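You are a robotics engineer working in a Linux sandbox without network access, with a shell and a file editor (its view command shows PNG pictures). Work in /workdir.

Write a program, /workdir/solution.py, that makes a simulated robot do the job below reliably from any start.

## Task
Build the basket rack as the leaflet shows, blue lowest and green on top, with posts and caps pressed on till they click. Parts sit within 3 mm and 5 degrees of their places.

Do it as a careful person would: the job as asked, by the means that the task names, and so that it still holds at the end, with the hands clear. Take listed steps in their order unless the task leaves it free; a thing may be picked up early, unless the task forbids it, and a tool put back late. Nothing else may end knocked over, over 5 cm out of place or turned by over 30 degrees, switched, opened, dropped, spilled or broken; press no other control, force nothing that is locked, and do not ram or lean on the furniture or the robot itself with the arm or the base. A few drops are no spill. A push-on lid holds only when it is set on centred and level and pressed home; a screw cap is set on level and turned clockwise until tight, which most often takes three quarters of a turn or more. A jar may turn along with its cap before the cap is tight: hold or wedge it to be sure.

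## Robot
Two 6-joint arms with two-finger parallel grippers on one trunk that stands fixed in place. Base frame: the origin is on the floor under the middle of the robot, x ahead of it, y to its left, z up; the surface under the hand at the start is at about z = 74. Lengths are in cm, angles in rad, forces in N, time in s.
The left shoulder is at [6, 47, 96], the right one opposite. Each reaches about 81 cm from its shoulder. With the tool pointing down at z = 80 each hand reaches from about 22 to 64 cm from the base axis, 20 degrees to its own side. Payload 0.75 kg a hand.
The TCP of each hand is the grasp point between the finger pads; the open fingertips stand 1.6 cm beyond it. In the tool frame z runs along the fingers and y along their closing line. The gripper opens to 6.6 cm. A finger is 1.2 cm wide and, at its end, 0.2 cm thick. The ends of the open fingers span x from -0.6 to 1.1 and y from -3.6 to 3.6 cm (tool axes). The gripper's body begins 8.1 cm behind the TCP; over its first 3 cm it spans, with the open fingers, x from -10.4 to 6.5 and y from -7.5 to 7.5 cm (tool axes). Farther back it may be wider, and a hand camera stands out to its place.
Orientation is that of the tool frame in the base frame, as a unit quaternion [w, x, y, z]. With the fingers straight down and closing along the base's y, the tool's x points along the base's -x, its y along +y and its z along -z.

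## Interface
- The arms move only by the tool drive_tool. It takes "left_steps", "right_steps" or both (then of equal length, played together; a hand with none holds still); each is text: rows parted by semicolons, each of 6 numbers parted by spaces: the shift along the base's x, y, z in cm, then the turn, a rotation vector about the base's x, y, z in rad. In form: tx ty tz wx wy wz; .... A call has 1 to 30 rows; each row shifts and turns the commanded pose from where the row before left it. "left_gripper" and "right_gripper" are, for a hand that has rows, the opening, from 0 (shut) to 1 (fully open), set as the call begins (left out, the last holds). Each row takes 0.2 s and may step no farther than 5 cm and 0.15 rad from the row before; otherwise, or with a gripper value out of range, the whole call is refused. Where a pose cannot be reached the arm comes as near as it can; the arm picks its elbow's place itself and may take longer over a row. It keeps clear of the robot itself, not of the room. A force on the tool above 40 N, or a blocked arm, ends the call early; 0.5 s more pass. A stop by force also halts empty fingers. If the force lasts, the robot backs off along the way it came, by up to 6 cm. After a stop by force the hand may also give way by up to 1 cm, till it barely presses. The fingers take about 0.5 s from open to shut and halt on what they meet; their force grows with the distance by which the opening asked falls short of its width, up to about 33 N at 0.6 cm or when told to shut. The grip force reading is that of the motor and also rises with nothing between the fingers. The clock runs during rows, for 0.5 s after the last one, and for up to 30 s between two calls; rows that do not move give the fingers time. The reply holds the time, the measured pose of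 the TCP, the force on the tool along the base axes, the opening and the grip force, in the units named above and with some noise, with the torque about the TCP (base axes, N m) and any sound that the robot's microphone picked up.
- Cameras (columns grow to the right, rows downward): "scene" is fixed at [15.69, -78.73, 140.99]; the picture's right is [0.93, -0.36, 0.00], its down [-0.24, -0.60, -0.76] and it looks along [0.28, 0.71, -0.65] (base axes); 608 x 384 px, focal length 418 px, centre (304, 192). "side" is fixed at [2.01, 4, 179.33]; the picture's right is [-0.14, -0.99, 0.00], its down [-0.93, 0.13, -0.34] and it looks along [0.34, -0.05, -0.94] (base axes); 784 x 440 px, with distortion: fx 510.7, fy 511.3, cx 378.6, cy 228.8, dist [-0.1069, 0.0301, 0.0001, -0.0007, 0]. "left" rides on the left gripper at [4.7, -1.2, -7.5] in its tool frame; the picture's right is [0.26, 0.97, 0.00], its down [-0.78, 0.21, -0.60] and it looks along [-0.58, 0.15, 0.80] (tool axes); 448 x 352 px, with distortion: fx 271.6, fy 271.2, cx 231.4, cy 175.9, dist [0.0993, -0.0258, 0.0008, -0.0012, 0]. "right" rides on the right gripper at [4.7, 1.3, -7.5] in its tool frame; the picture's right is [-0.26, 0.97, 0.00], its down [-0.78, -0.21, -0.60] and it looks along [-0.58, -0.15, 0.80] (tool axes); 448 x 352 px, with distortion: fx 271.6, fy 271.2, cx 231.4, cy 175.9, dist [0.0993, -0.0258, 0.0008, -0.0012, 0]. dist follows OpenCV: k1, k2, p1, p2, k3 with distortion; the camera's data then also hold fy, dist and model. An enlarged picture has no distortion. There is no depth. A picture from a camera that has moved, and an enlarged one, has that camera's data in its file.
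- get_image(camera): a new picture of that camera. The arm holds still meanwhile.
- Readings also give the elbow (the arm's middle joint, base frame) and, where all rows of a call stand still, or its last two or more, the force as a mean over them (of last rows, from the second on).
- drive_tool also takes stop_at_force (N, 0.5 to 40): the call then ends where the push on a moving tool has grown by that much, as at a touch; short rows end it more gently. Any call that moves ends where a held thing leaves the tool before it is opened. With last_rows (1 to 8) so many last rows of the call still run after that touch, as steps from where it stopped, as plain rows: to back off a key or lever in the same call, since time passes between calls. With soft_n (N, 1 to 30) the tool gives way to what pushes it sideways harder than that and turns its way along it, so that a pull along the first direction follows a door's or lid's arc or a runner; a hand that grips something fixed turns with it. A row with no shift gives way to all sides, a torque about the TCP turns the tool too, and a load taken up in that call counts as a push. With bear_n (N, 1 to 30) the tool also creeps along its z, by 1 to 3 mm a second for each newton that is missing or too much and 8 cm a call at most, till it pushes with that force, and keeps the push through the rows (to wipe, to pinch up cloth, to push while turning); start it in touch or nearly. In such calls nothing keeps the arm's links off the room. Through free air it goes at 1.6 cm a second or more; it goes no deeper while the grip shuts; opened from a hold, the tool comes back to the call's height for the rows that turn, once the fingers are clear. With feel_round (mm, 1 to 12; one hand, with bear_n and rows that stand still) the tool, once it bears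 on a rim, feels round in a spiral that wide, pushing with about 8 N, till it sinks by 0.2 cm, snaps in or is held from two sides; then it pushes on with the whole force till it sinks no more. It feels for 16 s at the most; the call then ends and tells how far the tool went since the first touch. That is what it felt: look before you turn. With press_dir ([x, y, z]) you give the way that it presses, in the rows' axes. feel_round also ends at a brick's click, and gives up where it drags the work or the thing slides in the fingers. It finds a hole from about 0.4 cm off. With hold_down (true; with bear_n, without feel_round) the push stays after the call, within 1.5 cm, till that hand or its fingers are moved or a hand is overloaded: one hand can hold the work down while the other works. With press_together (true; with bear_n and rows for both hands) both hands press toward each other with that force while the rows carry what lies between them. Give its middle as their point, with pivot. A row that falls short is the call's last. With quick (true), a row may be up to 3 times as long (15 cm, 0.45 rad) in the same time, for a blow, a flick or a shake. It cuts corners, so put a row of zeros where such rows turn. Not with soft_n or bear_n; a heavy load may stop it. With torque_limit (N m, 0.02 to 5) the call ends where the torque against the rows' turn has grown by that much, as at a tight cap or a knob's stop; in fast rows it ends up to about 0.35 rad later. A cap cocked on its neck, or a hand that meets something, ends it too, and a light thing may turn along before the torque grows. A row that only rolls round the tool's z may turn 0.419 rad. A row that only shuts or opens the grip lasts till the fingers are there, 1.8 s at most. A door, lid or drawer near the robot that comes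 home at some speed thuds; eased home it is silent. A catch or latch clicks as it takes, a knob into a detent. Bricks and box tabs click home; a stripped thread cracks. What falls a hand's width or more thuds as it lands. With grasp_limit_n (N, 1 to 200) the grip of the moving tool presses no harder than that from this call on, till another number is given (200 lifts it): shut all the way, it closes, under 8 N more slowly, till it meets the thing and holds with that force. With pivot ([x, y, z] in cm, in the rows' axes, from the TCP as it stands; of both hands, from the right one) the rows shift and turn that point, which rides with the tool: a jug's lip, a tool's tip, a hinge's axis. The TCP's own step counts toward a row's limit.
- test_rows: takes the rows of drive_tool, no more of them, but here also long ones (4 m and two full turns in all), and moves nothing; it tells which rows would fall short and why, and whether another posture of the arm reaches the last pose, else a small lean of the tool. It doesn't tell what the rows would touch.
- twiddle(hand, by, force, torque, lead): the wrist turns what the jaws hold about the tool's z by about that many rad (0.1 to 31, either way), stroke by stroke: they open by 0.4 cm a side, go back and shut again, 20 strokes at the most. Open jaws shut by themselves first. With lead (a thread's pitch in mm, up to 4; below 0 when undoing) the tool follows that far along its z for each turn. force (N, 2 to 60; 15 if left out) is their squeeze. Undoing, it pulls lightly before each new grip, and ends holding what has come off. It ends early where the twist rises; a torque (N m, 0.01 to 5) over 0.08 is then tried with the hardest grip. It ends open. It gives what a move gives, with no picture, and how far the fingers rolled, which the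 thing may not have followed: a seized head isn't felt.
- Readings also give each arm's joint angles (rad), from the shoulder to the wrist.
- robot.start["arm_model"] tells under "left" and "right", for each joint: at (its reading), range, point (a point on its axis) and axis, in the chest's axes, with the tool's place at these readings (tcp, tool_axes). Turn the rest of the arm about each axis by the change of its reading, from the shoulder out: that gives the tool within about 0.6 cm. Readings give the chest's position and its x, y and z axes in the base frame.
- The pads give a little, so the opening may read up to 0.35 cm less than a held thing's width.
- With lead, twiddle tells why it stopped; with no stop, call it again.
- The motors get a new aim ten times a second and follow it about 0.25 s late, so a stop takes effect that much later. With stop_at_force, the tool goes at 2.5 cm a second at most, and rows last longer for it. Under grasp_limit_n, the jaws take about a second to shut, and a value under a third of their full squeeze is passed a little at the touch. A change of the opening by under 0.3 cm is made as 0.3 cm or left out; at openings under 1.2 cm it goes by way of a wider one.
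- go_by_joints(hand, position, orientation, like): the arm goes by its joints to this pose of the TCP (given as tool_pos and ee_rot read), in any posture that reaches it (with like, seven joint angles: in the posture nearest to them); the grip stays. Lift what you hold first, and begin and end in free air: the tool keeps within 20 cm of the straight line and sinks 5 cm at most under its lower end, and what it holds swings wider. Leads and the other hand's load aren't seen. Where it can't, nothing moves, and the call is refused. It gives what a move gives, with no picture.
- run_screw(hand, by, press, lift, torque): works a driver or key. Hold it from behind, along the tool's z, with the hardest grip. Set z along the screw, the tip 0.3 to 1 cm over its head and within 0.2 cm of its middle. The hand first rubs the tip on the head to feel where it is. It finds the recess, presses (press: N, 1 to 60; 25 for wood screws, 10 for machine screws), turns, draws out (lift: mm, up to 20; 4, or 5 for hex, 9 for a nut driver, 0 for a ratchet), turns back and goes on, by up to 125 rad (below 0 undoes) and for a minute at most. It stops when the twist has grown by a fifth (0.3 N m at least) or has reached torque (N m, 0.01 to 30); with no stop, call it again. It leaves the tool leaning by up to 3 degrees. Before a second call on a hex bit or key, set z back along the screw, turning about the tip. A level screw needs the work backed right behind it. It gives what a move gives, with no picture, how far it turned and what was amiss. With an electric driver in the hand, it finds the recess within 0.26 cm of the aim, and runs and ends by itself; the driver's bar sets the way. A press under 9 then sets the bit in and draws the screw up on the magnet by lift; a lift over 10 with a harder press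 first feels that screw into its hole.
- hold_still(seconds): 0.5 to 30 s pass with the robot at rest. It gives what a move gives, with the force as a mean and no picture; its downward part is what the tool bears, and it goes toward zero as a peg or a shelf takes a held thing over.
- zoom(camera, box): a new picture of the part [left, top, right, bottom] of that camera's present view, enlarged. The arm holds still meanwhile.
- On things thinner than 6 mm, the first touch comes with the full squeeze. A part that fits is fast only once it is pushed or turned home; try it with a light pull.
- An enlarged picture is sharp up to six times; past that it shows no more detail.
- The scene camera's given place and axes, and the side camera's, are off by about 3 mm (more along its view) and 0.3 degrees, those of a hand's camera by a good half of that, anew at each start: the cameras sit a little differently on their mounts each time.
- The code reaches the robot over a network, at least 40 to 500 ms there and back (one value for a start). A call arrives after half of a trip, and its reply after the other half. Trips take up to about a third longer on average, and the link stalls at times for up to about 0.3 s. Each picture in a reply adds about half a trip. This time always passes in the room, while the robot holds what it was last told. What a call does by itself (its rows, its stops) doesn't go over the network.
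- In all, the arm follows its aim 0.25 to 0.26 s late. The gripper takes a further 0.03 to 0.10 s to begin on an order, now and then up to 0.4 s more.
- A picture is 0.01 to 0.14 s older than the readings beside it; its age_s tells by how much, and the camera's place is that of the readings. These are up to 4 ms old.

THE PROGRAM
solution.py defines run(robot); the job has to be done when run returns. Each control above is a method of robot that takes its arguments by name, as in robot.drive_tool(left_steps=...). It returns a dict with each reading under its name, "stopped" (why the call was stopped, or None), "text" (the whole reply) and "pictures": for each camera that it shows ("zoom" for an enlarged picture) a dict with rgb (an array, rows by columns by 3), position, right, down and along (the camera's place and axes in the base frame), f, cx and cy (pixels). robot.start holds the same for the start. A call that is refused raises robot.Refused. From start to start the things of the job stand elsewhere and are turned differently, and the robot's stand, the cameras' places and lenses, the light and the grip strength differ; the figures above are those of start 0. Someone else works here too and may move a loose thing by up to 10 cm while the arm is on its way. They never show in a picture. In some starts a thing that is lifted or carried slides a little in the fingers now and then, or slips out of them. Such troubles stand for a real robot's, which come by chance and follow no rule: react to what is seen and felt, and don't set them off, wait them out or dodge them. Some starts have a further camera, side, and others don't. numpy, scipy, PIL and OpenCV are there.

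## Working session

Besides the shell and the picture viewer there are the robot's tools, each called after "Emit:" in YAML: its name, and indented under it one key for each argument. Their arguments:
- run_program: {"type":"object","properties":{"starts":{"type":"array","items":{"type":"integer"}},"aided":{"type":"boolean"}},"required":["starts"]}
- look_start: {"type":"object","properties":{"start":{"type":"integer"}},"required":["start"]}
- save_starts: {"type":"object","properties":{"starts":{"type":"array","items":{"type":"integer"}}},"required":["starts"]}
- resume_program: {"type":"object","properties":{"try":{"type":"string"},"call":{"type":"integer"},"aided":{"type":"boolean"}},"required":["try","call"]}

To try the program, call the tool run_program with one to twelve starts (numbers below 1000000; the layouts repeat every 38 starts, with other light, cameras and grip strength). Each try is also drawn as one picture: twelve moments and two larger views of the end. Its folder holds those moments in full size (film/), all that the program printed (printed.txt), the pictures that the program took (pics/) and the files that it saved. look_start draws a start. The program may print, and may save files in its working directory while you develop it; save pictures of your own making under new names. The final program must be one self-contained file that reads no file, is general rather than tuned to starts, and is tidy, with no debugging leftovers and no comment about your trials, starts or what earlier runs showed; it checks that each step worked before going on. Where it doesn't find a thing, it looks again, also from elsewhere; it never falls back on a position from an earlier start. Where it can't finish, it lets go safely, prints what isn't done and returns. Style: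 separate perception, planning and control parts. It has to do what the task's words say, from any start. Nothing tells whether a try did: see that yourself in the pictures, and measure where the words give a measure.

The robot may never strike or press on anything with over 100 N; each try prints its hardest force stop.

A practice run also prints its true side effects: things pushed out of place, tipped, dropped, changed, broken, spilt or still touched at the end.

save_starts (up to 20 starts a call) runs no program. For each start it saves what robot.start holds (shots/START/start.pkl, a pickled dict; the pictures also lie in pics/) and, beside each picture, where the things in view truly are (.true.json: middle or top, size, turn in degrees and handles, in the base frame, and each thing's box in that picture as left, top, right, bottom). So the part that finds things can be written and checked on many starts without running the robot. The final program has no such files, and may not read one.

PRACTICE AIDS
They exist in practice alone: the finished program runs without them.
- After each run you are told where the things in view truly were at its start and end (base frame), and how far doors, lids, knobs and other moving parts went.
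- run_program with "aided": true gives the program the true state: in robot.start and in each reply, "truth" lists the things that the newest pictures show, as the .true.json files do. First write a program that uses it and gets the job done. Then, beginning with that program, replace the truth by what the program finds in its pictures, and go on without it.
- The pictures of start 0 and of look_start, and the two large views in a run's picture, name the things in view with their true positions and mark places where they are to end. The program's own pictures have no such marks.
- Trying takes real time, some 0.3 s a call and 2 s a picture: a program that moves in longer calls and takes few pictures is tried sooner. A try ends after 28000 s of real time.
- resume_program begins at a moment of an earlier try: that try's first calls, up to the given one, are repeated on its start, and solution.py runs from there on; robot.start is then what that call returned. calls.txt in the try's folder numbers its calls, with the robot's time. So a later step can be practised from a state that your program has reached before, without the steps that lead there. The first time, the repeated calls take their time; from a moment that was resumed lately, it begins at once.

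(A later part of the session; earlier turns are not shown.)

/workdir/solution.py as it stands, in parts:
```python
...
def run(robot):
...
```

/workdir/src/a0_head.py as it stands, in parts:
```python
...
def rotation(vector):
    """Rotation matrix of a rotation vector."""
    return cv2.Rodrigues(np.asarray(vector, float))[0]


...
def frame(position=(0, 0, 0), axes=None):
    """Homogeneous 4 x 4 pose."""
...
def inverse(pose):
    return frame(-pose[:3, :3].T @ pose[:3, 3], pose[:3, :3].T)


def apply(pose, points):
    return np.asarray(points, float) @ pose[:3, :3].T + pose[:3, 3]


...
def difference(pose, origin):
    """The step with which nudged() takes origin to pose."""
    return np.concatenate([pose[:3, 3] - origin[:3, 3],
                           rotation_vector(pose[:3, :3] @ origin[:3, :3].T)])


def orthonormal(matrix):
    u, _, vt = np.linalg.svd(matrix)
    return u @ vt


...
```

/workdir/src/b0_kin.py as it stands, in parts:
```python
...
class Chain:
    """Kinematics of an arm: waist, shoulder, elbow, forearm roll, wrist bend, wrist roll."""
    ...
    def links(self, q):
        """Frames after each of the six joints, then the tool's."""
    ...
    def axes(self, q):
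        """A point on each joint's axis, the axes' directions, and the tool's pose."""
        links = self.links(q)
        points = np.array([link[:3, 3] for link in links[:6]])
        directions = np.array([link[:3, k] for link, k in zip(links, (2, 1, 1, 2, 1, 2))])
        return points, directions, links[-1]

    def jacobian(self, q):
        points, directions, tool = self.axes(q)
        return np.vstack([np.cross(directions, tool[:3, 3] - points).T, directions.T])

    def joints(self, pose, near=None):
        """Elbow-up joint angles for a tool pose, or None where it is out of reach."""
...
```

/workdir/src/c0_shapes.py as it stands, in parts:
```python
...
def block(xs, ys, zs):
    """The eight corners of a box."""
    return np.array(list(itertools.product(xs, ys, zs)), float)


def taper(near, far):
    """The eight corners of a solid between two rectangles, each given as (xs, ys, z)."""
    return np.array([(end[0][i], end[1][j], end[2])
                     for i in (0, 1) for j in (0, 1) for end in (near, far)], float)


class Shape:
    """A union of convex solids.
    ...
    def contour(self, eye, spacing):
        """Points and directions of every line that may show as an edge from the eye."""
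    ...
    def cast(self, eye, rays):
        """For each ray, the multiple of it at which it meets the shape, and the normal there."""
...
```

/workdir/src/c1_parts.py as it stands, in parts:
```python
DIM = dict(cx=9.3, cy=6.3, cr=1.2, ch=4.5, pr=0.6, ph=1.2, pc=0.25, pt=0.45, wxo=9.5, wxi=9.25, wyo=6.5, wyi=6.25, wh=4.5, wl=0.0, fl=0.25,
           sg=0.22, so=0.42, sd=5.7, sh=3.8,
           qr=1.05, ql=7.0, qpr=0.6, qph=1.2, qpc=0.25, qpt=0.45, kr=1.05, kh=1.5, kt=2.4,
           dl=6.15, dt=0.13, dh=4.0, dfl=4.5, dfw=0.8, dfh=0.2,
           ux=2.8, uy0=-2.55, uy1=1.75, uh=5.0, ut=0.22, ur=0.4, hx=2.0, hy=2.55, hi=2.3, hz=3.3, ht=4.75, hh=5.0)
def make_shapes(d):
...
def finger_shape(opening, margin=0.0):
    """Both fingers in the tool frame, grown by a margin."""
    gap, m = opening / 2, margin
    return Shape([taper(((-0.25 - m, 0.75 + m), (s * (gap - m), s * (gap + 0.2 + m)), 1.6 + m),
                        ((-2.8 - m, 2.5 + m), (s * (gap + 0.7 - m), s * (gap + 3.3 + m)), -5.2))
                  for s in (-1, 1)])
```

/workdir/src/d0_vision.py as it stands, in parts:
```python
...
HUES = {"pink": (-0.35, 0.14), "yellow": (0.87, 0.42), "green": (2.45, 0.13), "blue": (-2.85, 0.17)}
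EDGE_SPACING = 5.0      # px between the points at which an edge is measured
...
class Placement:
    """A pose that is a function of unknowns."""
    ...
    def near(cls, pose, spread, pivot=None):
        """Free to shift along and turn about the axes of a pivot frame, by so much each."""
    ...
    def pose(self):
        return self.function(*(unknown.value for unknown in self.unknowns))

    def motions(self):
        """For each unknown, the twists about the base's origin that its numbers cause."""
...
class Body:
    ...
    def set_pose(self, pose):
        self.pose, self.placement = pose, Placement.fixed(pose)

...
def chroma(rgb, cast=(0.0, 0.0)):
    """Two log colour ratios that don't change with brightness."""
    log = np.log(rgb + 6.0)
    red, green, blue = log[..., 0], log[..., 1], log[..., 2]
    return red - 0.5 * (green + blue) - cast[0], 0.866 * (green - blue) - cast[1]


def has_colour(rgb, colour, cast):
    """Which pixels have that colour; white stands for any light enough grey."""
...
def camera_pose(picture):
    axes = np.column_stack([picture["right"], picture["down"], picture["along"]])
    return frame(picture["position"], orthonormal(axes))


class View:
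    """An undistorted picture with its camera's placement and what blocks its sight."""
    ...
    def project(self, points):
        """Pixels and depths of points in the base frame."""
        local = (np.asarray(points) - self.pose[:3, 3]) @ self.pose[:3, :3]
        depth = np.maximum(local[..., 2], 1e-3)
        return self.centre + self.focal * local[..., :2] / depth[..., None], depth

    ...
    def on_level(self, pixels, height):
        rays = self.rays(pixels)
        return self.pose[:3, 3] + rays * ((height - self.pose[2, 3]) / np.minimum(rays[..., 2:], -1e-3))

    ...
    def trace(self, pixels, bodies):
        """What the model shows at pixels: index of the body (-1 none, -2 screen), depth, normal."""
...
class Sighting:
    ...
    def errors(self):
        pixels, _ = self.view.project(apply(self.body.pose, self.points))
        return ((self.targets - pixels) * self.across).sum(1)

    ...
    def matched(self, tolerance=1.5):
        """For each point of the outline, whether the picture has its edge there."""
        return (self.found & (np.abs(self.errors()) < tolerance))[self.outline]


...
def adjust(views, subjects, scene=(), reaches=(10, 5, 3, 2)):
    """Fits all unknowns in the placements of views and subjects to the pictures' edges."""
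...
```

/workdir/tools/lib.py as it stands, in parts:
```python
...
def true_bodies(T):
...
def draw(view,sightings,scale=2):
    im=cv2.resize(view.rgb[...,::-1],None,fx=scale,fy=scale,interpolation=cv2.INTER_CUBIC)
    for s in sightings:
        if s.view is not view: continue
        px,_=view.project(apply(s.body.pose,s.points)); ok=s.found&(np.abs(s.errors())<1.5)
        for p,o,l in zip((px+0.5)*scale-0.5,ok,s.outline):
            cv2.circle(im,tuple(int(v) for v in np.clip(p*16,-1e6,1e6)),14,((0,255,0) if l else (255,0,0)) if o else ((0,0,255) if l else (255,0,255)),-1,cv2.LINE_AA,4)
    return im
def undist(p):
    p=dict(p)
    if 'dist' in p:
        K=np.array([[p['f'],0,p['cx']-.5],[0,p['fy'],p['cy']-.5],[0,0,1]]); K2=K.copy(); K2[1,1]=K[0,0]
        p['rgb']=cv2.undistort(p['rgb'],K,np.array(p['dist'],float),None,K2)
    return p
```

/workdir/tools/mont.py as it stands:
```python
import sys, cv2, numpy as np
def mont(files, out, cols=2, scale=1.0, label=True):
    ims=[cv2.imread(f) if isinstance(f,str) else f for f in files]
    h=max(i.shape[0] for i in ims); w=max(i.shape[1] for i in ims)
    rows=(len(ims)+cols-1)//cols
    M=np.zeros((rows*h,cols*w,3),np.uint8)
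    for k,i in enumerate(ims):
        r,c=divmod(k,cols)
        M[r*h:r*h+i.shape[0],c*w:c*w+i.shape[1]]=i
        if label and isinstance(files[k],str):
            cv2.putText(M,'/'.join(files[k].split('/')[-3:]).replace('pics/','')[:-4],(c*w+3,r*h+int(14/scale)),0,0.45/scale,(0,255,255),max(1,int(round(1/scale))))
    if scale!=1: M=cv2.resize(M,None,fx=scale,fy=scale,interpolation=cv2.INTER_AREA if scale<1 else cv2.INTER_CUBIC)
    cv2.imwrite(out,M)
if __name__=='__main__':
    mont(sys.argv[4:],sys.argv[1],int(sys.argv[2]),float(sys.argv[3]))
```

View /workdir/tmp/a.png

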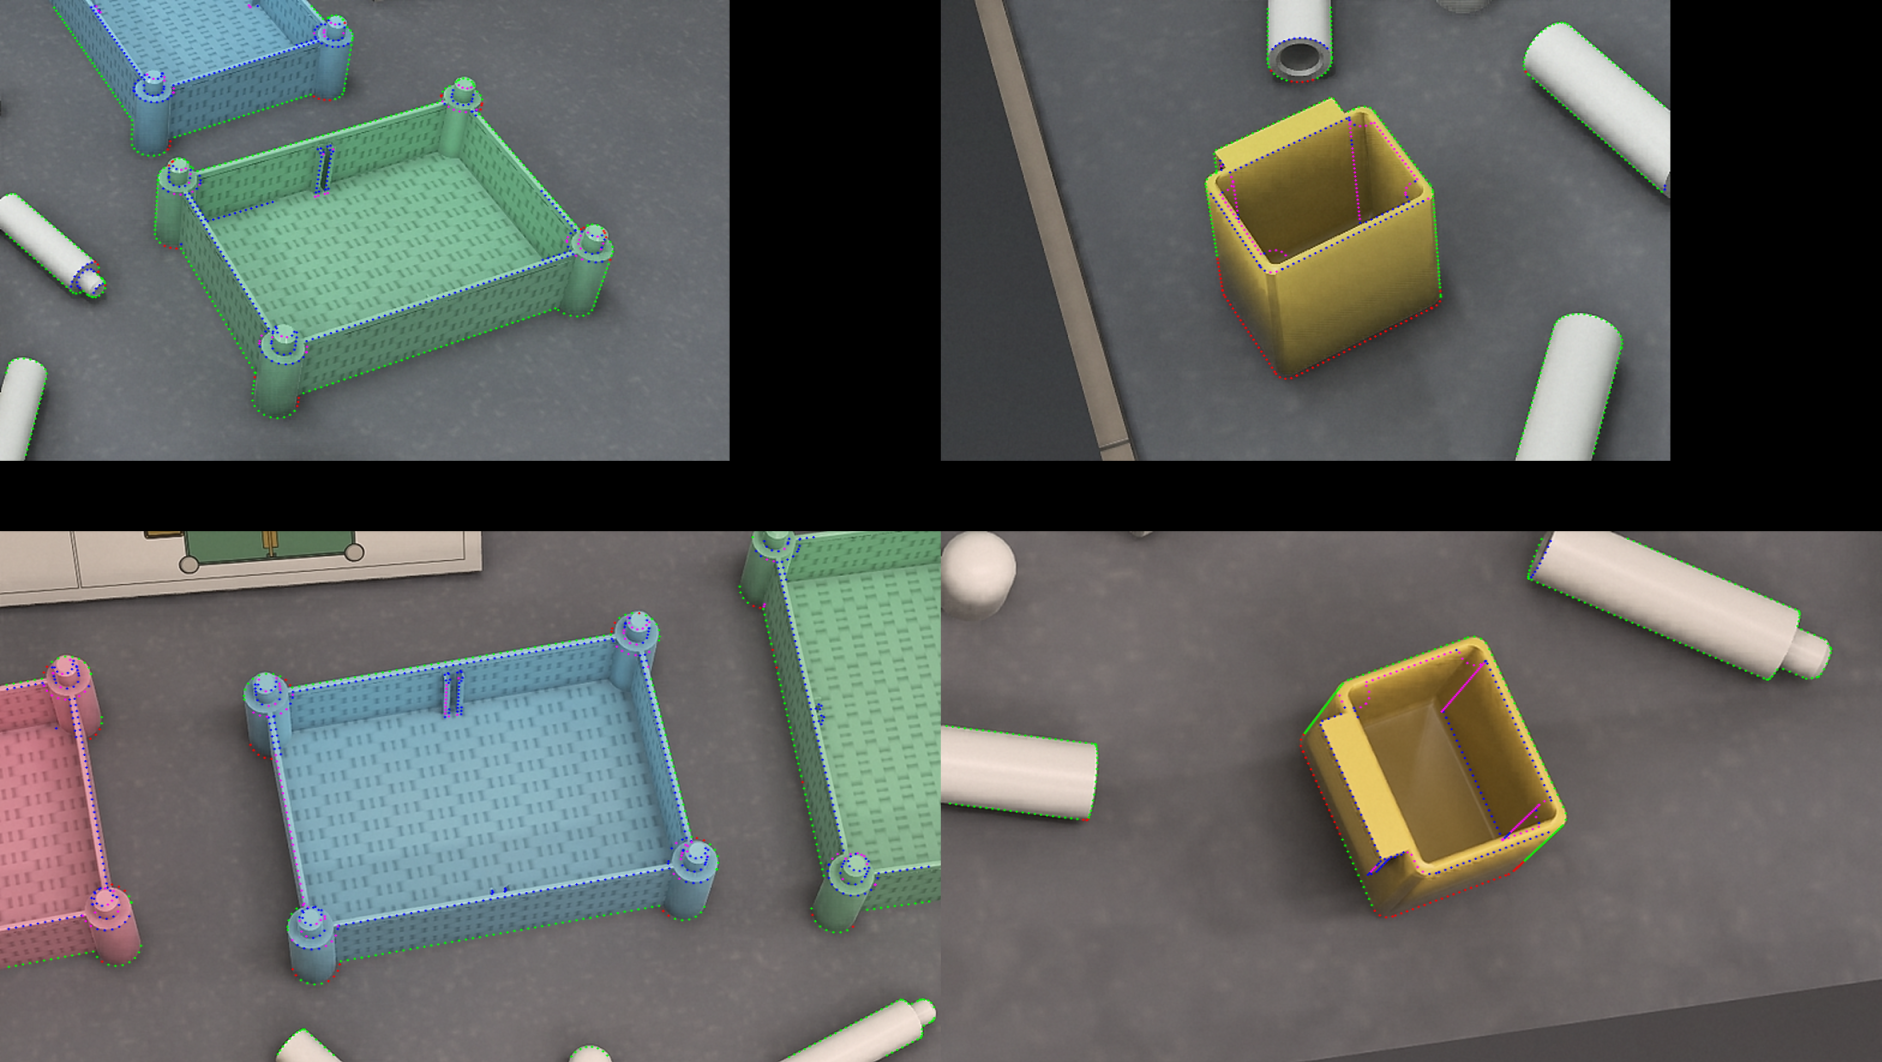

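```bash
cd /workdir && cat >> src/d0_vision.py <<'EOF'


def table_level(view):
    """Brightness of the bare table in a view, with its colour cast."""
    rgb = view.rgb[::6, ::6].astype(np.float32)
    rows, columns = np.mgrid[:view.size[1]:6, :view.size[0]:6]
    spots = view.on_level(np.stack([columns, rows], -1), TABLE)
    a, b = chroma(rgb)
    bare = (np.hypot(a, b) < 0.2) & (rgb[..., 1] > 55)
    on_top = bare & inside_work_area(spots)
    bare = on_top if on_top.sum() > 50 else bare
    if not bare.any():
        return 100.0, view.cast
    return np.median(rgb[bare].mean(1)), (np.median(a[bare]), np.median(b[bare]))


def colour_masks(view):
    """For each of the parts' colours, the pixels that have it."""
    rgb = cv2.GaussianBlur(view.rgb, (3, 3), 0.7).astype(np.float32)
    masks = {colour: has_colour(rgb, colour, view.cast) for colour in (*HUES, "white")}
    masks["white"] &= rgb.mean(-1) > 1.33 * table_level(view)[0]
    return masks


def best_aim(view, bodies, span):
    """The turn of the camera, up to span about each axis, that lays the bodies on their colours."""
    screens, view.screens = view.screens, []
    grid = np.mgrid[-40:view.size[0] + 40:6, -40:view.size[1] + 40:6].reshape(2, -1).T
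    owner = view.trace(grid, bodies)[0]
    view.screens = screens
    masks = colour_masks(view)
    dark = view.rgb.max(-1) < 60
    votes = np.array([cv2.GaussianBlur(np.where(mask, 1, np.where(dark, 0.1, -0.6)).astype(np.float32),
                                       (0, 0), 2) for mask in masks.values()])
    votes[:, (0, -1)] = votes[:, :, (0, -1)] = 0.1
    layer = np.array([list(masks).index(bodies[k].colour) for k in owner[owner >= 0]], int)
    weight = 1 / np.sqrt(np.bincount(layer, minlength=1)[layer] + 10.0)
    rays = view.rays(grid[owner >= 0]) @ view.pose[:3, :3]
    best = np.zeros(3)
    for size, count in ((span, 11), (span / 5, 7)):
        steps = np.linspace(-size, size, count)
        turns = best + np.array(list(itertools.product(steps, steps, steps[1::2])))
        turned = rays @ np.array([rotation(turn) for turn in turns])
        pixels = np.clip(view.centre + view.focal * turned[..., :2] / turned[..., 2:] + 0.5,
                         0, view.size - 1).astype(int)
        best = turns[np.argmax(votes[layer, pixels[..., 1], pixels[..., 0]] @ weight
                               - norm(turns, axis=1))]
    return view.pose[:3, :3] @ best
EOF
cat >> src/c1_parts.py <<'EOF'


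TABLE = 74.0
WORK_AREA = np.array([[17.0, -68.0], [80.0, 62.0]])


def inside_work_area(points):
    return np.all((points[..., :2] > WORK_AREA[0]) & (points[..., :2] < WORK_AREA[1]), axis=-1)
EOF
cat > tmp/t2.py <<'EOF'
exec(open('tools/lib.py').read())
from scipy.spatial.transform import Rotation as Rot
def toolpose(r,h):
    q=r[h+'_ee_rot']; return frame(r[h+'_tool_pos'],Rot.from_quat([*q[1:],q[0]]).as_matrix())
def load(run):
    L=[e for e in pickle.load(open(f'runs/{run}/log.pkl','rb')) if e['kind']=='pic']
    B=true_bodies(L[0]['r']['truth'])
    for b in B: b.placement=Placement.near(b.pose,[.03,.03,0,0,0,0.005],frame(b.middle))
    cams={}; V=[]; last=None
    for e in L:
        if e['cam'] in('scene','side'):
            if e['box'] is None or run[:3]=='005': continue
            pl=cams.setdefault(e['cam'],Placement.near(camera_pose(e['pic']),[.4]*3+[.006]*3))
            v=View(e['pic'],pl); v.e=e; V.append(v)
    if V: adjust(V,B,reaches=(20,12,6,3,2))
    keep=[b.placement for b in B]
    for b in B: b.set_pose(b.pose)
    for e in L:
        h=e['cam']
        if h in SIDES and not e['tag'].startswith('fing'):
            v=View(undist(e['pic'])); v.e=e; v.read=v.pose.copy()
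            v.screens=[(finger_shape(e['r'][h+'_opening'],0.25),inverse(v.pose)@toolpose(e['r'],h))]
            if e['box'] is None:
                v.cast=tuple(0.6*np.array(table_level(v)[1]))
                w=best_aim(v,B,0.13); v.placement=Placement.near(v.pose,[1.5]*3+[.1]*3); v.placement.unknowns[0].value[3:]=w
                S=adjust([v],B,reaches=(12,8,5,3,2)); m=np.concatenate([s.matched() for s in S]); v.q=m.mean(); last=v
                if v.q<0.75: print(run,e['n'],e['tag'],w,v.placement.unknowns[0].value,m.mean(),len(m)); last=None; continue
            else:
                if last is None: continue
                v.placement=last.placement; v.cast=last.cast
            V.append(v)
    for b,k in zip(B,keep): b.placement=k
    return B,V
if __name__=='__main__':
    from scipy.spatial import cKDTree
    sets=[load(r) for r in ('004_start0','004_start13','005_start0')]
    names=list(DIM); D0=dict(DIM)
    for it in range(7):
        S0=make_shapes(DIM); Sp=[make_shapes({**DIM,k:DIM[k]+1e-5}) for k in names]
        rel={kind:[i for i,k in enumerate(names) if any(not np.array_equal(getattr(Sp[i][kind],a),getattr(S0[kind],a)) for a in('blocks','cones','domes'))] for kind in S0}
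        Hd=np.eye(len(names))/0.15**2; gd=Hd@np.array([D0[k]-DIM[k] for k in names]); allm=[]
        for B,V in sets:
            V=[v for i,v in enumerate(V) if v.e['tag']!='lash' and (v.e['tag']!='cal' or i%4==0)]
            for b in B: b.shape=S0[b.kind]
            S=adjust(V,B,reaches=(5,3) if it==0 else (3,))
            U=list(dict.fromkeys(u for i in [*V,*B] for u in i.placement.unknowns)); ends=np.cumsum([0]+[len(u.value) for u in U]); sl={u:np.arange(a,b) for u,a,b in zip(U,ends,ends[1:])}; n=ends[-1]
            H=np.zeros((n+len(names),)*2); g=np.zeros(len(H))
            for u in U: H[np.ix_(sl[u],sl[u])]=u.information; g[sl[u]]=-u.information@u.value
            for s in S:
                v,b=s.view,s.body; P=apply(b.pose,s.points); px,dep=v.project(P); er=s.errors()
                slope=(np.c_[s.across*v.focal,-(s.across*(px-v.centre)).sum(1)]/dep[:,None])@v.pose[:3,:3].T; rows=np.c_[slope,np.cross(P,slope)]
                cols=[];J=[]
                for sg,i in((1,b),(-1,v)):
                    for u,m in i.placement.motions(): cols+=list(sl[u]); J.append(sg*rows@m)
                eye=apply(inverse(b.pose),v.pose[:3,3]); sp=max(EDGE_SPACING*max(norm(eye-b.shape.middle),6)/v.focal,0.012*b.shape.radius)
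                c0,t0=b.shape.contour(eye,sp); _,idx=cKDTree(np.c_[c0,np.abs(t0)]).query(np.c_[s.points,np.abs(s.tangents)])
                for i in rel[b.kind]:
                    c1,_=Sp[i][b.kind].contour(eye,sp)
                    if c1.shape!=c0.shape: continue
                    d=(c1[idx]-c0[idx])/1e-5; d[np.abs(d)>5]=0; cols.append(n+i); J.append(((d@b.pose[:3,:3].T)*slope).sum(1)[:,None])
                J=np.hstack(J); w=s.found/(1+(er/2)**2)**2*np.minimum(1,(v.focal/dep/25)**2)
                H[np.ix_(cols,cols)]+=J.T@(J*w[:,None]); g[cols]+=J.T@(w*er); allm.append(s.found&(np.abs(er)<0.7))
            A=np.linalg.solve(H[:n,:n],np.c_[H[:n,n:],g[:n]]); Hd+=H[n:,n:]-H[n:,:n]@A[:,:-1]; gd+=g[n:]-H[n:,:n]@A[:,-1]
        d=np.linalg.solve(Hd,gd); sd=np.sqrt(np.diag(np.linalg.inv(Hd)))
        for k,x in zip(names,d): DIM[k]+=x*1.2
        print(it,np.concatenate(allm).mean())
    print(', '.join('%s=%.3f(%.0f)'%(k,DIM[k],s*1000) for k,s in zip(names,sd)))
    mont([draw(v,S,1.5) for v in V if v.e['box'] is not None and v.e['tag'] in('cup','slot','corner','div')][:9],'tmp/a.png',3,0.8)
EOF
time python3 tmp/t2.py
```

```text
004_start13 91 cal [ 0.052  0.005 -0.007] [ 0.164 -0.51   0.08   0.064  0.006 -0.014] 0.7489177489177489 462
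005_start0 23 cup [-0.047  0.006 -0.023] [ 0.149 -0.293 -0.065 -0.042  0.019 -0.034] 0.7043478260869566 115
005_start0 33 slot [-0.018  0.122 -0.021] [-0.682 -0.065  0.221  0.002  0.035 -0.038] 0.48091603053435117 131
005_start0 47 div [0.027 0.004 0.004] [ 0.144  0.452 -0.114  0.01   0.013  0.005] 0.726027397260274 511
0 0.6107569575987177
1 0.7051824817518249
2 0.7354720340060673
3 0.7617217815972288
4 0.7663888941141062
5 0.7670578985792105
6 0.7692149609535552
cx=9.398(3), cy=6.397(3), cr=1.096(2), ch=4.483(5), pr=0.586(2), ph=1.170(27), pc=0.132(28), pt=0.471(26), wxo=9.548(3), wxi=9.271(4), wyo=6.546(2), wyi=6.272(3), wh=4.440(5), wl=-0.002(6), fl=0.253(124), sg=0.190(2), so=0.506(3), sd=5.767(6), sh=3.797(15), qr=1.047(1), ql=7.000(4), qpr=0.599(2), qph=1.190(5), qpc=0.190(7), qpt=0.428(7), kr=1.053(2), kh=1.648(19), kt=2.439(17), dl=6.140(4), dt=0.152(1), dh=3.958(3), dfl=4.512(17), dfw=0.791(1), dfh=0.219(5), ux=2.783(1), uy0=-2.524(14), uy1=1.824(14), uh=4.936(4), ut=0.254(2), ur=0.348(2), hx=1.996(2), hy=2.568(14), hi=2.278(16), hz=3.384(41), ht=4.954(4), hh=4.954(5)
real	1m8.425s
user	1m5.982s
sys	0m1.484s
```

View /workdir/tmp/a.png

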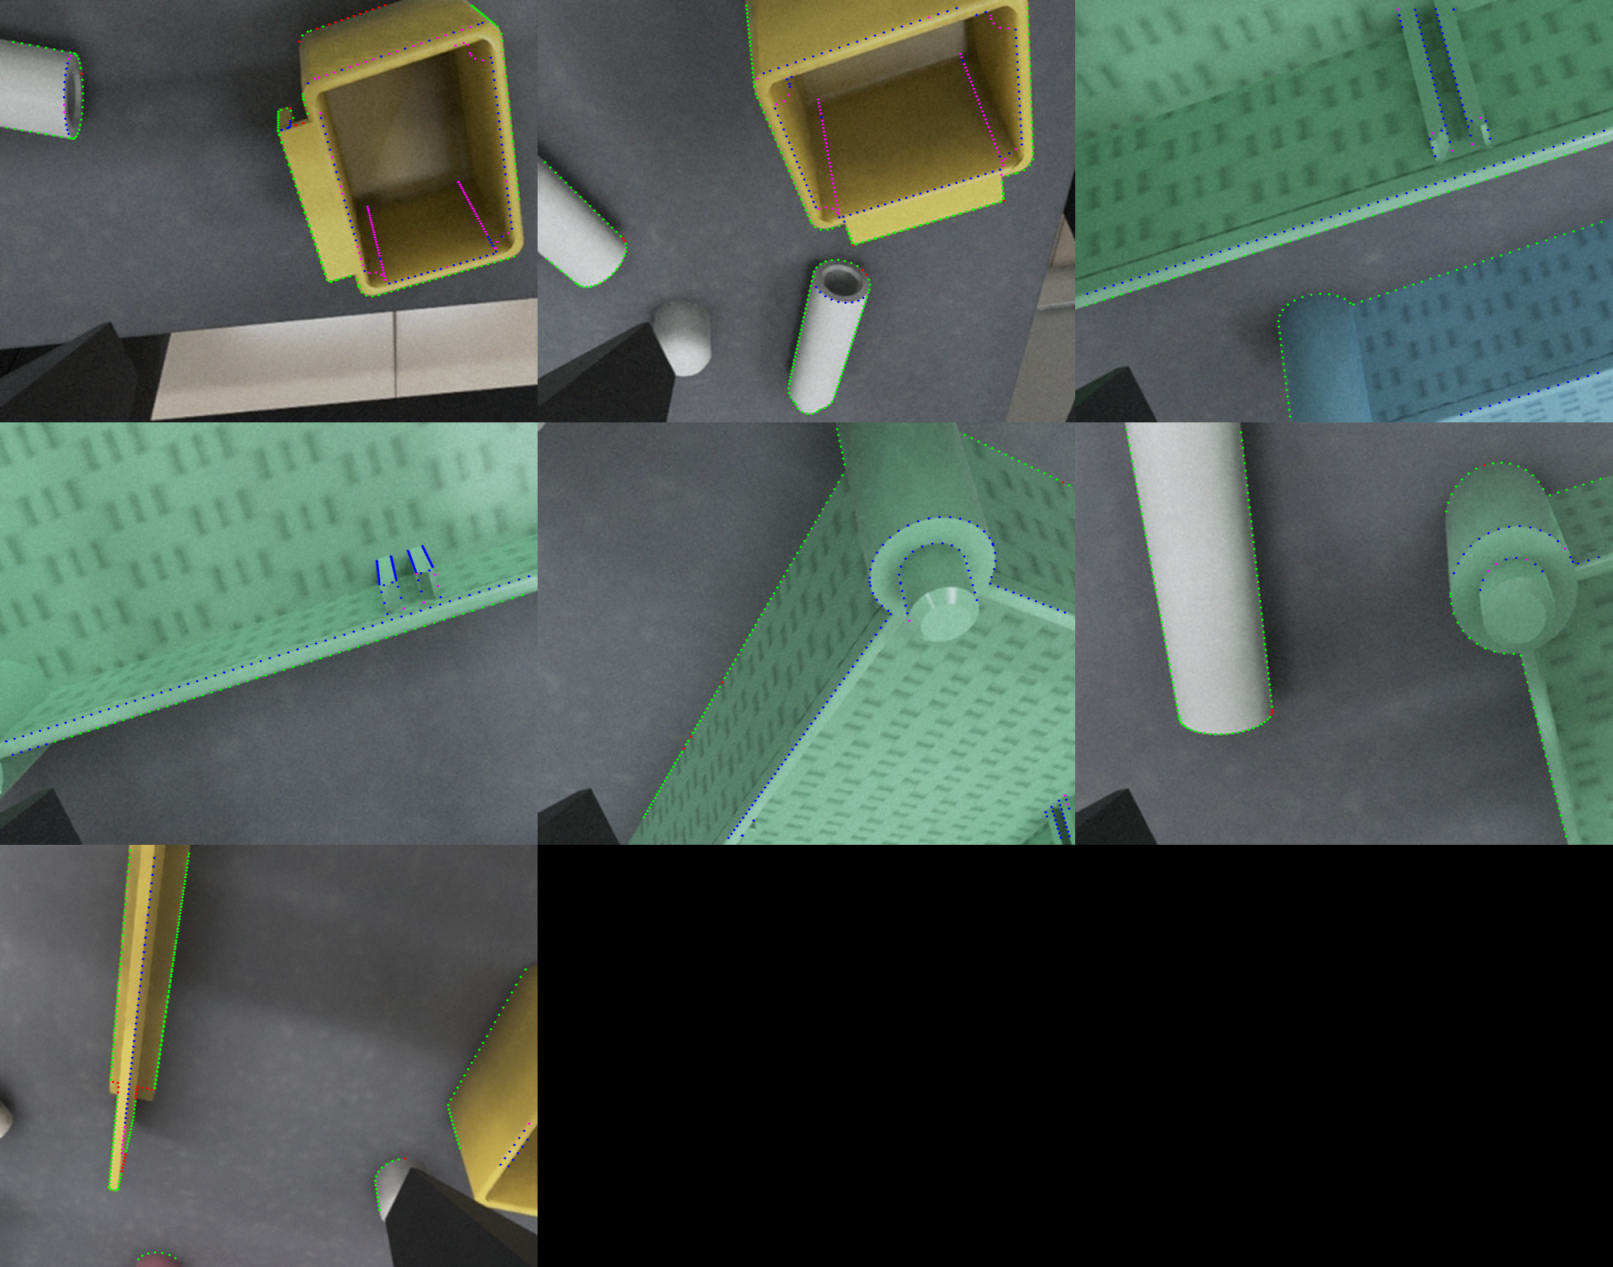

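```bash
cd /workdir && cp src/c1_parts.py tmp/c1_parts_param.py && cat > src/c1_parts.py <<'EOF'


TABLE = 74.0
WORK_AREA = np.array([[17.0, -68.0], [80.0, 62.0]])
CORNERS = np.array([(9.4, 6.4), (9.4, -6.4), (-9.4, -6.4), (-9.4, 6.4)])
BASKET_HEIGHT = 4.5
POST_LENGTH = 7.0
POST_RADIUS = 1.05
PEG_LENGTH = 1.2


def inside_work_area(points):
    return np.all((points[..., :2] > WORK_AREA[0]) & (points[..., :2] < WORK_AREA[1]), axis=-1)


def pegged_column(x, y, height, radius):
    return [(x, y, 0, height, radius, radius), (x, y, height, height + 1.03, 0.6, 0.6),
            (x, y, height + 1.03, height + PEG_LENGTH, 0.6, 0.44)]


def basket_shape():
    """Origin under the middle, x along the long walls."""
    blocks, cones = [block((-9.5, 9.5), (-6.5, 6.5), (0.02, 0.3))], []
    for s in (-1, 1):
        blocks.append(block((s * 9.27, s * 9.55), (-6.4, 6.4), (0, 4.45)))
        blocks.append(block((-9.4, 9.4), (s * 6.27, s * 6.55), (0, 4.45)))
    for (x, y), (sx, sy) in zip(CORNERS, np.sign(CORNERS)):
        blocks.append(block((sx * 0.2, sx * 0.5), (sy * 5.76, y), (0.1, 3.8)))
        cones += pegged_column(x, y, BASKET_HEIGHT, 1.1)
    return Shape(blocks, cones)


def cup_shape():
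    """Origin under the middle, the hook toward +y."""
    blocks = [block((-2.55, 2.55), ys, (0, 4.95)) for ys in ((-2.53, -2.28), (1.58, 1.83))]
    blocks += [block((s * 2.53, s * 2.78), (-2.28, 1.58), (0, 4.95)) for s in (-1, 1)]
    blocks += [block((-2.6, 2.6), (-2.35, 1.65), (0.02, 0.25)),
               block((-2, 2), (1.7, 2.58), (4.7, 4.96)), block((-2, 2), (2.29, 2.58), (3.25, 4.7))]
    return Shape(blocks, [(x, y, 0, 4.95, 0.3, 0.3) for x in (-2.47, 2.47) for y in (-2.22, 1.52)])


SHAPES = {
    "basket": basket_shape(),
    "cup": cup_shape(),
    "post": Shape(cones=pegged_column(0, 0, POST_LENGTH, POST_RADIUS)),
    "cap": Shape(cones=[(0, 0, 0, 1.65, 1.05, 1.05)], domes=[(0, 0, 1.65, 2.43, 1.05)]),
    "divider": Shape([block((-6.15, 6.15), (-0.15, 0.15), (0, 3.97)),
                      block((-4.9, 4.9), (-0.8, 0.8), (0, 0.22))]),
}


def finger_shape(opening, margin=0.0):
    """Both fingers in the tool frame, grown by a margin."""
    gap, m = opening / 2, margin
    return Shape([taper(((-0.25 - m, 0.75 + m), (s * (gap - m), s * (gap + 0.2 + m)), 1.6 + m),
                        ((-2.8 - m, 2.5 + m), (s * (gap + 0.7 - m), s * (gap + 3.3 + m)), -5.2))
                  for s in (-1, 1)])
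EOF
cat > tmp/t3.py <<'EOF'
__name__='x'
exec(open('tmp/t2.py').read())
out={}
for run in ('004_start0','004_start1','004_start4','004_start13'):
    B,V=load(run)
    adjust([v for i,v in enumerate(V) if v.e['tag']!='lash' and (v.e['tag']!='cal' or i%2==0)],B,reaches=(3,2))
    for b in B: b.set_pose(b.pose)
    for v in V:
        if v.e['cam'] in SIDES:
            adjust([v],B,reaches=(3,2))
            out.setdefault((run,v.e['cam']),[]).append(dict(true=v.pose,read=v.read,cov=v.placement.unknowns[0].covariance,r=v.e['r'],qc=v.e['qc'][v.e['cam']],tag=v.e['tag'],tool=toolpose(v.e['r'],v.e['cam'])))
pickle.dump(out,open('tmp/cal.pkl','wb'))
EOF
time python3 tmp/t3.py; cat > tmp/t4.py <<'EOF'
exec(open('tools/lib.py').read())
D=pickle.load(open('tmp/cal.pkl','rb'))
SG={'left':np.array([-1,1,1,-1,1,-1.]),'right':np.ones(6)}
for (run,h),E in D.items():
    ch=Chain([6,47 if h=='left' else -47,96])
    M=np.mean([inverse(e['tool'])@e['read'] for e in E],0); M[:3,:3]=orthonormal(M[:3,:3])
    for e in E:
        q0=np.array(e['r'][h+'_joint angles'])[[0,1,3,4,5,6]]*SG[h]
        e['Tr']=e['read']@inverse(M); e['Tt']=e['true']@inverse(M); e['q']=ch.joints(e['Tr'],q0); e['q0']=q0; e['d']=difference(e['Tt'],e['Tr']); e['M']=M
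    d=np.array([e['d'] for e in E]); dt=np.array([np.r_[e['d'][:3]@e['Tr'][:3,:3],e['d'][3:]@e['Tr'][:3,:3]] for e in E])
    print(run,h,'base',d[:45].mean(0),d[:45].std(0),'\n    tool',dt[:45].mean(0),dt[:45].std(0), 'q-q0',np.std([e['q']-e['q0'] for e in E],0)*1000)
    if run=='004_start0' and h=='right':
        print(M, np.sqrt(np.diag(E[0]['cov'])))
        for e in E[45:]: print(e['d'],(e['q']-e['qc'])*1000)
pickle.dump(D,open('tmp/cal2.pkl','wb'))
EOF
python3 tmp/t4.py
```

```text
004_start1 49 cal [ 0.042 -0.005 -0.01 ] [-1.413  0.96   0.084  0.006 -0.051 -0.015] 0.6116504854368932 103
004_start0 right base [ 0.165 -0.16   0.06  -0.01   0.011 -0.03 ] [0.201 0.21  0.17  0.013 0.016 0.011] 
    tool [ 0.144 -0.115  0.043 -0.003  0.005  0.034] [0.211 0.256 0.154 0.012 0.016 0.004] q-q0 [0.742 1.405 2.199 1.997 2.58  2.052]
[[-0.255 -0.776 -0.576  4.708]
 [ 0.967 -0.204 -0.152  1.229]
 [ 0.    -0.596  0.803 -7.513]
 [ 0.     0.     0.     1.   ]] [0.05  0.039 0.029 0.001 0.002 0.001]
[ 0.183 -0.341  0.108 -0.015  0.011 -0.034] [  3.459 -11.92   10.441  -6.663  -6.573   6.974]
[ 0.151 -0.325  0.067 -0.016  0.01  -0.034] [ 6.753 -8.123  9.352 -8.168 -2.921  3.738]
[ 0.185 -0.361  0.105 -0.015  0.011 -0.034] [-0.886 -5.313  1.536 -3.212  1.572  1.201]
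[ 0.148 -0.325  0.063 -0.017  0.009 -0.033] [-1.078 28.309 -3.265 -4.611  5.139  3.261]
[ 0.17  -0.342  0.104 -0.015  0.011 -0.034] [  0.153 -12.414  -3.277  -5.778   4.854   2.162]
[ 0.174 -0.354  0.088 -0.016  0.01  -0.033] [ 4.195 -5.083 -1.444 -6.805  7.605  9.191]
[ 0.182 -0.334  0.086 -0.015  0.01  -0.034] [ 4.898 -5.113 -6.921 -7.311  4.983 10.842]
[ 0.17  -0.339  0.077 -0.016  0.01  -0.034] [ 3.209 -4.475 -4.027 -3.549  4.956  3.616]
[ 0.183 -0.326  0.092 -0.015  0.011 -0.034] [ 3.021 -4.366  2.092 -9.676  2.111  4.151]
[ 0.153 -0.335  0.097 -0.016  0.01  -0.033] [ 2.347 -3.316  2.38  -6.533  6.111  2.538]
[ 0.178 -0.325  0.103 -0.016  0.011 -0.034] [ 3.405 -3.412  3.626 -6.712 -6.213  5.027]
[ 0.145 -0.352  0.076 -0.016  0.01  -0.033] [ 2.998 -2.658  2.383 -6.445  1.248  7.95 ]
[ 0.177 -0.322  0.087 -0.015  0.01  -0.034] [ 2.993 -3.085  3.415 -6.463  0.943  2.404]
004_start0 left base [ 0.089  0.372 -0.065  0.013  0.01   0.008] [0.229 0.232 0.161 0.007 0.009 0.008] 
    tool [ 0.205  0.314  0.101 -0.006  0.005 -0.01 ] [0.24  0.249 0.113 0.015 0.012 0.002] q-q0 [0.992 1.174 2.055 1.88  1.622 2.3  ]
004_start1 right base [-0.138  0.84  -0.034 -0.017 -0.062 -0.017] [0.399 0.526 0.527 0.039 0.034 0.024] 
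    tool [-0.237 -0.166 -0.024  0.026 -0.     0.028] [0.808 0.638 0.544 0.057 0.049 0.023] q-q0 [0.85  0.884 1.132 1.346 1.192 1.083]
004_start1 left base [-0.099 -0.224 -0.19  -0.018 -0.017 -0.027] [0.198 0.183 0.177 0.013 0.018 0.013] 
    tool [-0.137  0.103  0.082  0.003 -0.01   0.032] [0.282 0.254 0.141 0.023 0.019 0.003] q-q0 [0.717 0.906 1.418 1.665 1.576 1.481]
004_start4 right base [ 0.089 -0.338  0.158  0.028  0.037 -0.013] [0.346 0.31  0.304 0.013 0.016 0.012] 
    tool [ 0.301  0.264 -0.061 -0.016 -0.006  0.011] [0.359 0.278 0.294 0.035 0.031 0.017] q-q0 [0.871 1.353 2.55  1.523 1.937 2.097]
004_start4 left base [0.066 0.182 0.062 0.023 0.004 0.016] [0.194 0.207 0.247 0.014 0.018 0.012] 
    tool [ 0.217 -0.028  0.041 -0.008  0.01  -0.021] [0.249 0.234 0.129 0.02  0.018 0.009] q-q0 [0.763 0.954 1.462 0.992 0.982 0.93 ]
004_start13 right base [ 0.174 -0.254  0.07  -0.013  0.015 -0.005] [0.188 0.173 0.14  0.007 0.008 0.009] 
    tool [-0.022  0.056 -0.019 -0.004  0.005  0.006] [0.285 0.281 0.142 0.016 0.017 0.001] q-q0 [0.747 1.128 1.665 0.929 1.314 1.147]
004_start13 left base [ 0.263  0.246 -0.234  0.06  -0.012 -0.019] [0.32  0.318 0.41  0.009 0.02  0.016] 
    tool [-0.089  0.385  0.239 -0.019  0.013  0.017] [0.372 0.364 0.268 0.042 0.043 0.021] q-q0 [0.751 0.985 1.159 1.221 1.085 1.072]
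real	1m46.602s
user	1m42.313s
sys	0m1.449s
```

```bash
cd /workdir && cat > tmp/t5.py <<'EOF'
exec(open('tools/lib.py').read())
D=pickle.load(open('tmp/cal2.pkl','rb'))
def grav(ch,q):
    L=ch.links(q); P,A,T=ch.axes(q); tau=np.zeros(6)
    for k,m,c in ((1,0.8,(2,0,22)),(2,0.32,(0,0,10)),(3,0.41,(0,0,-5)),(4,0.12,(0,0,4.5)),(5,0.6,(-1.5,0,10))):
        x=apply(L[k],c)
        for j in range(k+1): tau[j]+=A[j]@np.cross(x-P[j],[0,0,-9.81*m])/100
    return tau
def feats(ch,e):
    q=e['q']; J=ch.jacobian(q); R=e['Tr'][:3,:3]; g=grav(ch,q); F={}
    Jp=J*np.r_[1,1,1,0,0,0][:,None]; Jr=J-Jp
    for j in range(6):
        for n,JJ in (('j',J),('p',Jp),('r',Jr)):
            F[f'{n}off{j}']=JJ[:,j]
            if j: F[f'{n}grav{j}']=JJ[:,j]*g[j]
            F[f'{n}sin{j}']=JJ[:,j]*np.sin(q[j]); F[f'{n}cos{j}']=JJ[:,j]*np.cos(q[j]);F[f'{n}lin{j}']=JJ[:,j]*q[j]
            F[f'{n}lag{j}']=JJ[:,j]*(e['qc'][j]-q[j])
            if j>2: F[f'{n}sgn{j}']=JJ[:,j]*np.tanh(g[j]/0.05)
    for k in range(3):
        F[f'mp{k}']=np.r_[R[:,k],0,0,0]; F[f'mr{k}']=np.r_[0,0,0,R[:,k]]; F[f'bp{k}']=np.eye(6)[k]; a=np.eye(3)[k]
        F[f'br{k}']=np.r_[np.cross(a,e['Tr'][:3,3]-ch.shoulder),a]; F[f'wr{k}']=np.r_[0,0,0,a]
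    return F
sets=[]
for (run,h),E in D.items():
    ch=Chain([6,47 if h=='left' else -47,96]); A=[];y=[];A0=[];y0=[]
    for e in E[:46]:
        F=feats(ch,e); names=list(F); r=e['Tt'][:3,3]-e['true'][:3,3]
        G=np.eye(6); G[:3,3:]=np.cross(np.eye(3),r).T
        C=G@e['cov']@G.T*0.5+np.diag([.02]*3+[.0005]*3)**2; W=np.linalg.inv(np.linalg.cholesky(C))
        X=np.array(list(F.values())).T; A.append(W@X); y.append(W@e['d']); A0.append(X); y0.append(e['d'])
    sets.append((np.vstack(A),np.concatenate(y),np.vstack(A0),np.concatenate(y0)))
def fit(sel,show=False):
    idx=[names.index(s) for s in sel]; tot=[]
    for A,y,A0,y0 in sets:
        x=np.linalg.lstsq(A[:,idx],y,rcond=1e-7)[0]; tot.append(np.sqrt(np.mean((y-A[:,idx]@x)**2)))
        if show: print(' '.join('%6.3f'%v for v in x),'|',np.round(1.48*np.median(np.abs((y0-A0[:,idx]@x).reshape(-1,6)),0)*[10,10,10,1e3,1e3,1e3],1),'%.2f'%tot[-1])
    return np.mean(tot)
if __name__=='__main__':
  for sel in ([f'joff{j}' for j in range(6)]+['mp0','mp1','mp2','mr0','mr1'],[f'roff{j}' for j in (0,1,3,4,5)]+['mp0','mp1','mp2','mr0','mr1']):
    print(fit(sel))
    for it in range(12):
        s=min(((fit(sel+[n]),n) for n in names if n not in sel)); sel.append(s[1]); print('%.2f %s'%s,end='; ')
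    print(); print(' '.join('%6s'%s for s in sel)); fit(sel,True)
EOF
python3 tmp/t5.py
```

```text
3.7423739462381755
2.20 bp0; 1.48 br1; 1.31 bp1; 1.18 br0; 1.09 wr1; 1.05 poff0; 1.01 bp2; 1.00 plag1; 0.99 rsin4; 0.98 jgrav3; 0.97 rgrav4; 0.96 jgrav5; 
 joff0  joff1  joff2  joff3  joff4  joff5    mp0    mp1    mp2    mr0    mr1    bp0    br1    bp1    br0    wr1  poff0    bp2  plag1  rsin4 jgrav3 rgrav4 jgrav5
 0.003 -0.010  0.000 -0.014  0.023  0.040  0.040 -0.039  0.119 -0.002  0.000  0.459  0.010  0.063 -0.000 -0.003  0.002  0.058 -0.008 -0.000  0.003  0.003  0.011 | [0.3 0.3 0.2 1.  1.3 0.5] 0.90
-0.003 -0.005  0.004  0.003  0.019 -0.014  0.195  0.226 -0.017 -0.004 -0.001  0.420  0.004  0.040  0.002 -0.004  0.002 -0.048 -0.009  0.001  0.002  0.002  0.004 | [0.3 0.3 0.3 1.1 1.5 0.6] 0.95
 0.026 -0.006 -0.010 -0.073 -0.033  0.069 -0.119 -0.001  0.129  0.002 -0.003 -0.827  0.012  0.349 -0.004 -0.005 -0.004  0.029  0.002 -0.002  0.004  0.000  0.008 | [0.4 0.4 0.4 1.2 1.7 0.7] 1.37
 0.003  0.004  0.004 -0.010 -0.032  0.036 -0.074  0.175  0.047  0.002 -0.001 -0.484 -0.006  0.080 -0.001 -0.001 -0.000 -0.016  0.009 -0.001  0.001  0.001  0.005 | [0.2 0.2 0.2 0.8 0.9 0.6] 0.81
-0.012 -0.005  0.001  0.048  0.011 -0.014  0.264  0.096  0.048 -0.003  0.001  0.269  0.006 -0.143  0.001  0.000 -0.004  0.082 -0.000  0.000  0.002  0.002  0.014 | [0.3 0.2 0.3 0.9 1.  0.4] 0.99
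-0.006 -0.007 -0.006  0.025  0.027 -0.033  0.173 -0.155 -0.003 -0.002  0.002  0.374  0.009 -0.017  0.002  0.002 -0.002 -0.160  0.000 -0.001  0.002  0.001  0.002 | [0.3 0.2 0.3 1.1 1.4 0.6] 0.88
 0.003 -0.004  0.003 -0.004  0.022  0.010 -0.123  0.119 -0.024 -0.001  0.001  0.578  0.004 -0.028 -0.000 -0.001 -0.001  0.091 -0.006  0.000  0.003  0.004  0.004 | [0.2 0.3 0.2 0.6 1.1 0.6] 0.87
-0.013  0.007 -0.001  0.051  0.034 -0.009 -0.105  0.108 -0.007 -0.002  0.000  0.668 -0.009 -0.111  0.004  0.002 -0.005 -0.131 -0.020 -0.002  0.004  0.002  0.011 | [0.3 0.3 0.2 0.9 1.7 0.5] 0.94
8.282233377314384
6.17 plin0; 5.12 joff3; 4.18 bp1; 3.30 joff4; 2.29 bp0; 1.90 br2; 1.63 wr1; 1.34 br0; 1.23 wr0; 1.14 plin2; 1.07 br1; 1.03 joff1; 
 roff0  roff1  roff3  roff4  roff5    mp0    mp1    mp2    mr0    mr1  plin0  joff3    bp1  joff4    bp0    br2    wr1    br0    wr0  plin2    br1  joff1
-0.003 -0.000 -0.000 -0.001  0.040  0.050 -0.038  0.067 -0.002  0.000 -0.000 -0.014  0.078  0.024  0.468  0.005 -0.003 -0.001  0.000 -0.000  0.012 -0.012 | [0.4 0.3 0.3 1.  1.3 0.5] 0.95
-0.002 -0.001  0.000  0.001 -0.014  0.198  0.229 -0.026 -0.004 -0.001 -0.001  0.002  0.062  0.019  0.381 -0.001 -0.003  0.001  0.002  0.001  0.003 -0.002 | [0.3 0.3 0.3 1.1 1.6 0.6] 0.97
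 0.006 -0.005  0.002  0.001  0.069 -0.112  0.007  0.097  0.002 -0.003  0.002 -0.074  0.445 -0.035 -0.736  0.021 -0.007 -0.007  0.000 -0.002  0.015 -0.015 | [0.4 0.4 0.4 1.3 1.8 0.8] 1.43
 0.002  0.005 -0.000 -0.002  0.037 -0.076  0.169  0.041  0.001 -0.001 -0.001 -0.009  0.108 -0.031 -0.508  0.002 -0.003  0.001 -0.003  0.001 -0.004  0.003 | [0.2 0.2 0.3 0.8 0.9 0.6] 0.84
 0.005  0.001 -0.001 -0.001 -0.014  0.270  0.092  0.019 -0.003  0.000  0.000  0.049 -0.130  0.013  0.275 -0.016  0.001  0.002 -0.001  0.000  0.006 -0.006 | [0.4 0.2 0.3 0.8 1.2 0.5] 1.01
 0.001 -0.006 -0.000  0.002 -0.033  0.165 -0.150  0.034 -0.003  0.002  0.002  0.025 -0.075  0.024  0.412 -0.007  0.002  0.003  0.000 -0.001  0.010 -0.009 | [0.4 0.3 0.4 1.3 1.7 0.6] 1.03
 0.001  0.002  0.001 -0.001  0.010 -0.118  0.120 -0.068 -0.001  0.000 -0.000 -0.005 -0.030  0.024  0.568  0.003 -0.001 -0.000 -0.001  0.001  0.005 -0.005 | [0.2 0.2 0.3 0.8 1.2 0.6] 0.92
 0.004 -0.001  0.001 -0.001 -0.009 -0.105  0.113 -0.005 -0.003 -0.000  0.001  0.050 -0.140  0.033  0.676 -0.017  0.000  0.007 -0.002  0.000 -0.004  0.004 | [0.3 0.3 0.3 1.1 1.6 0.6] 1.10
```

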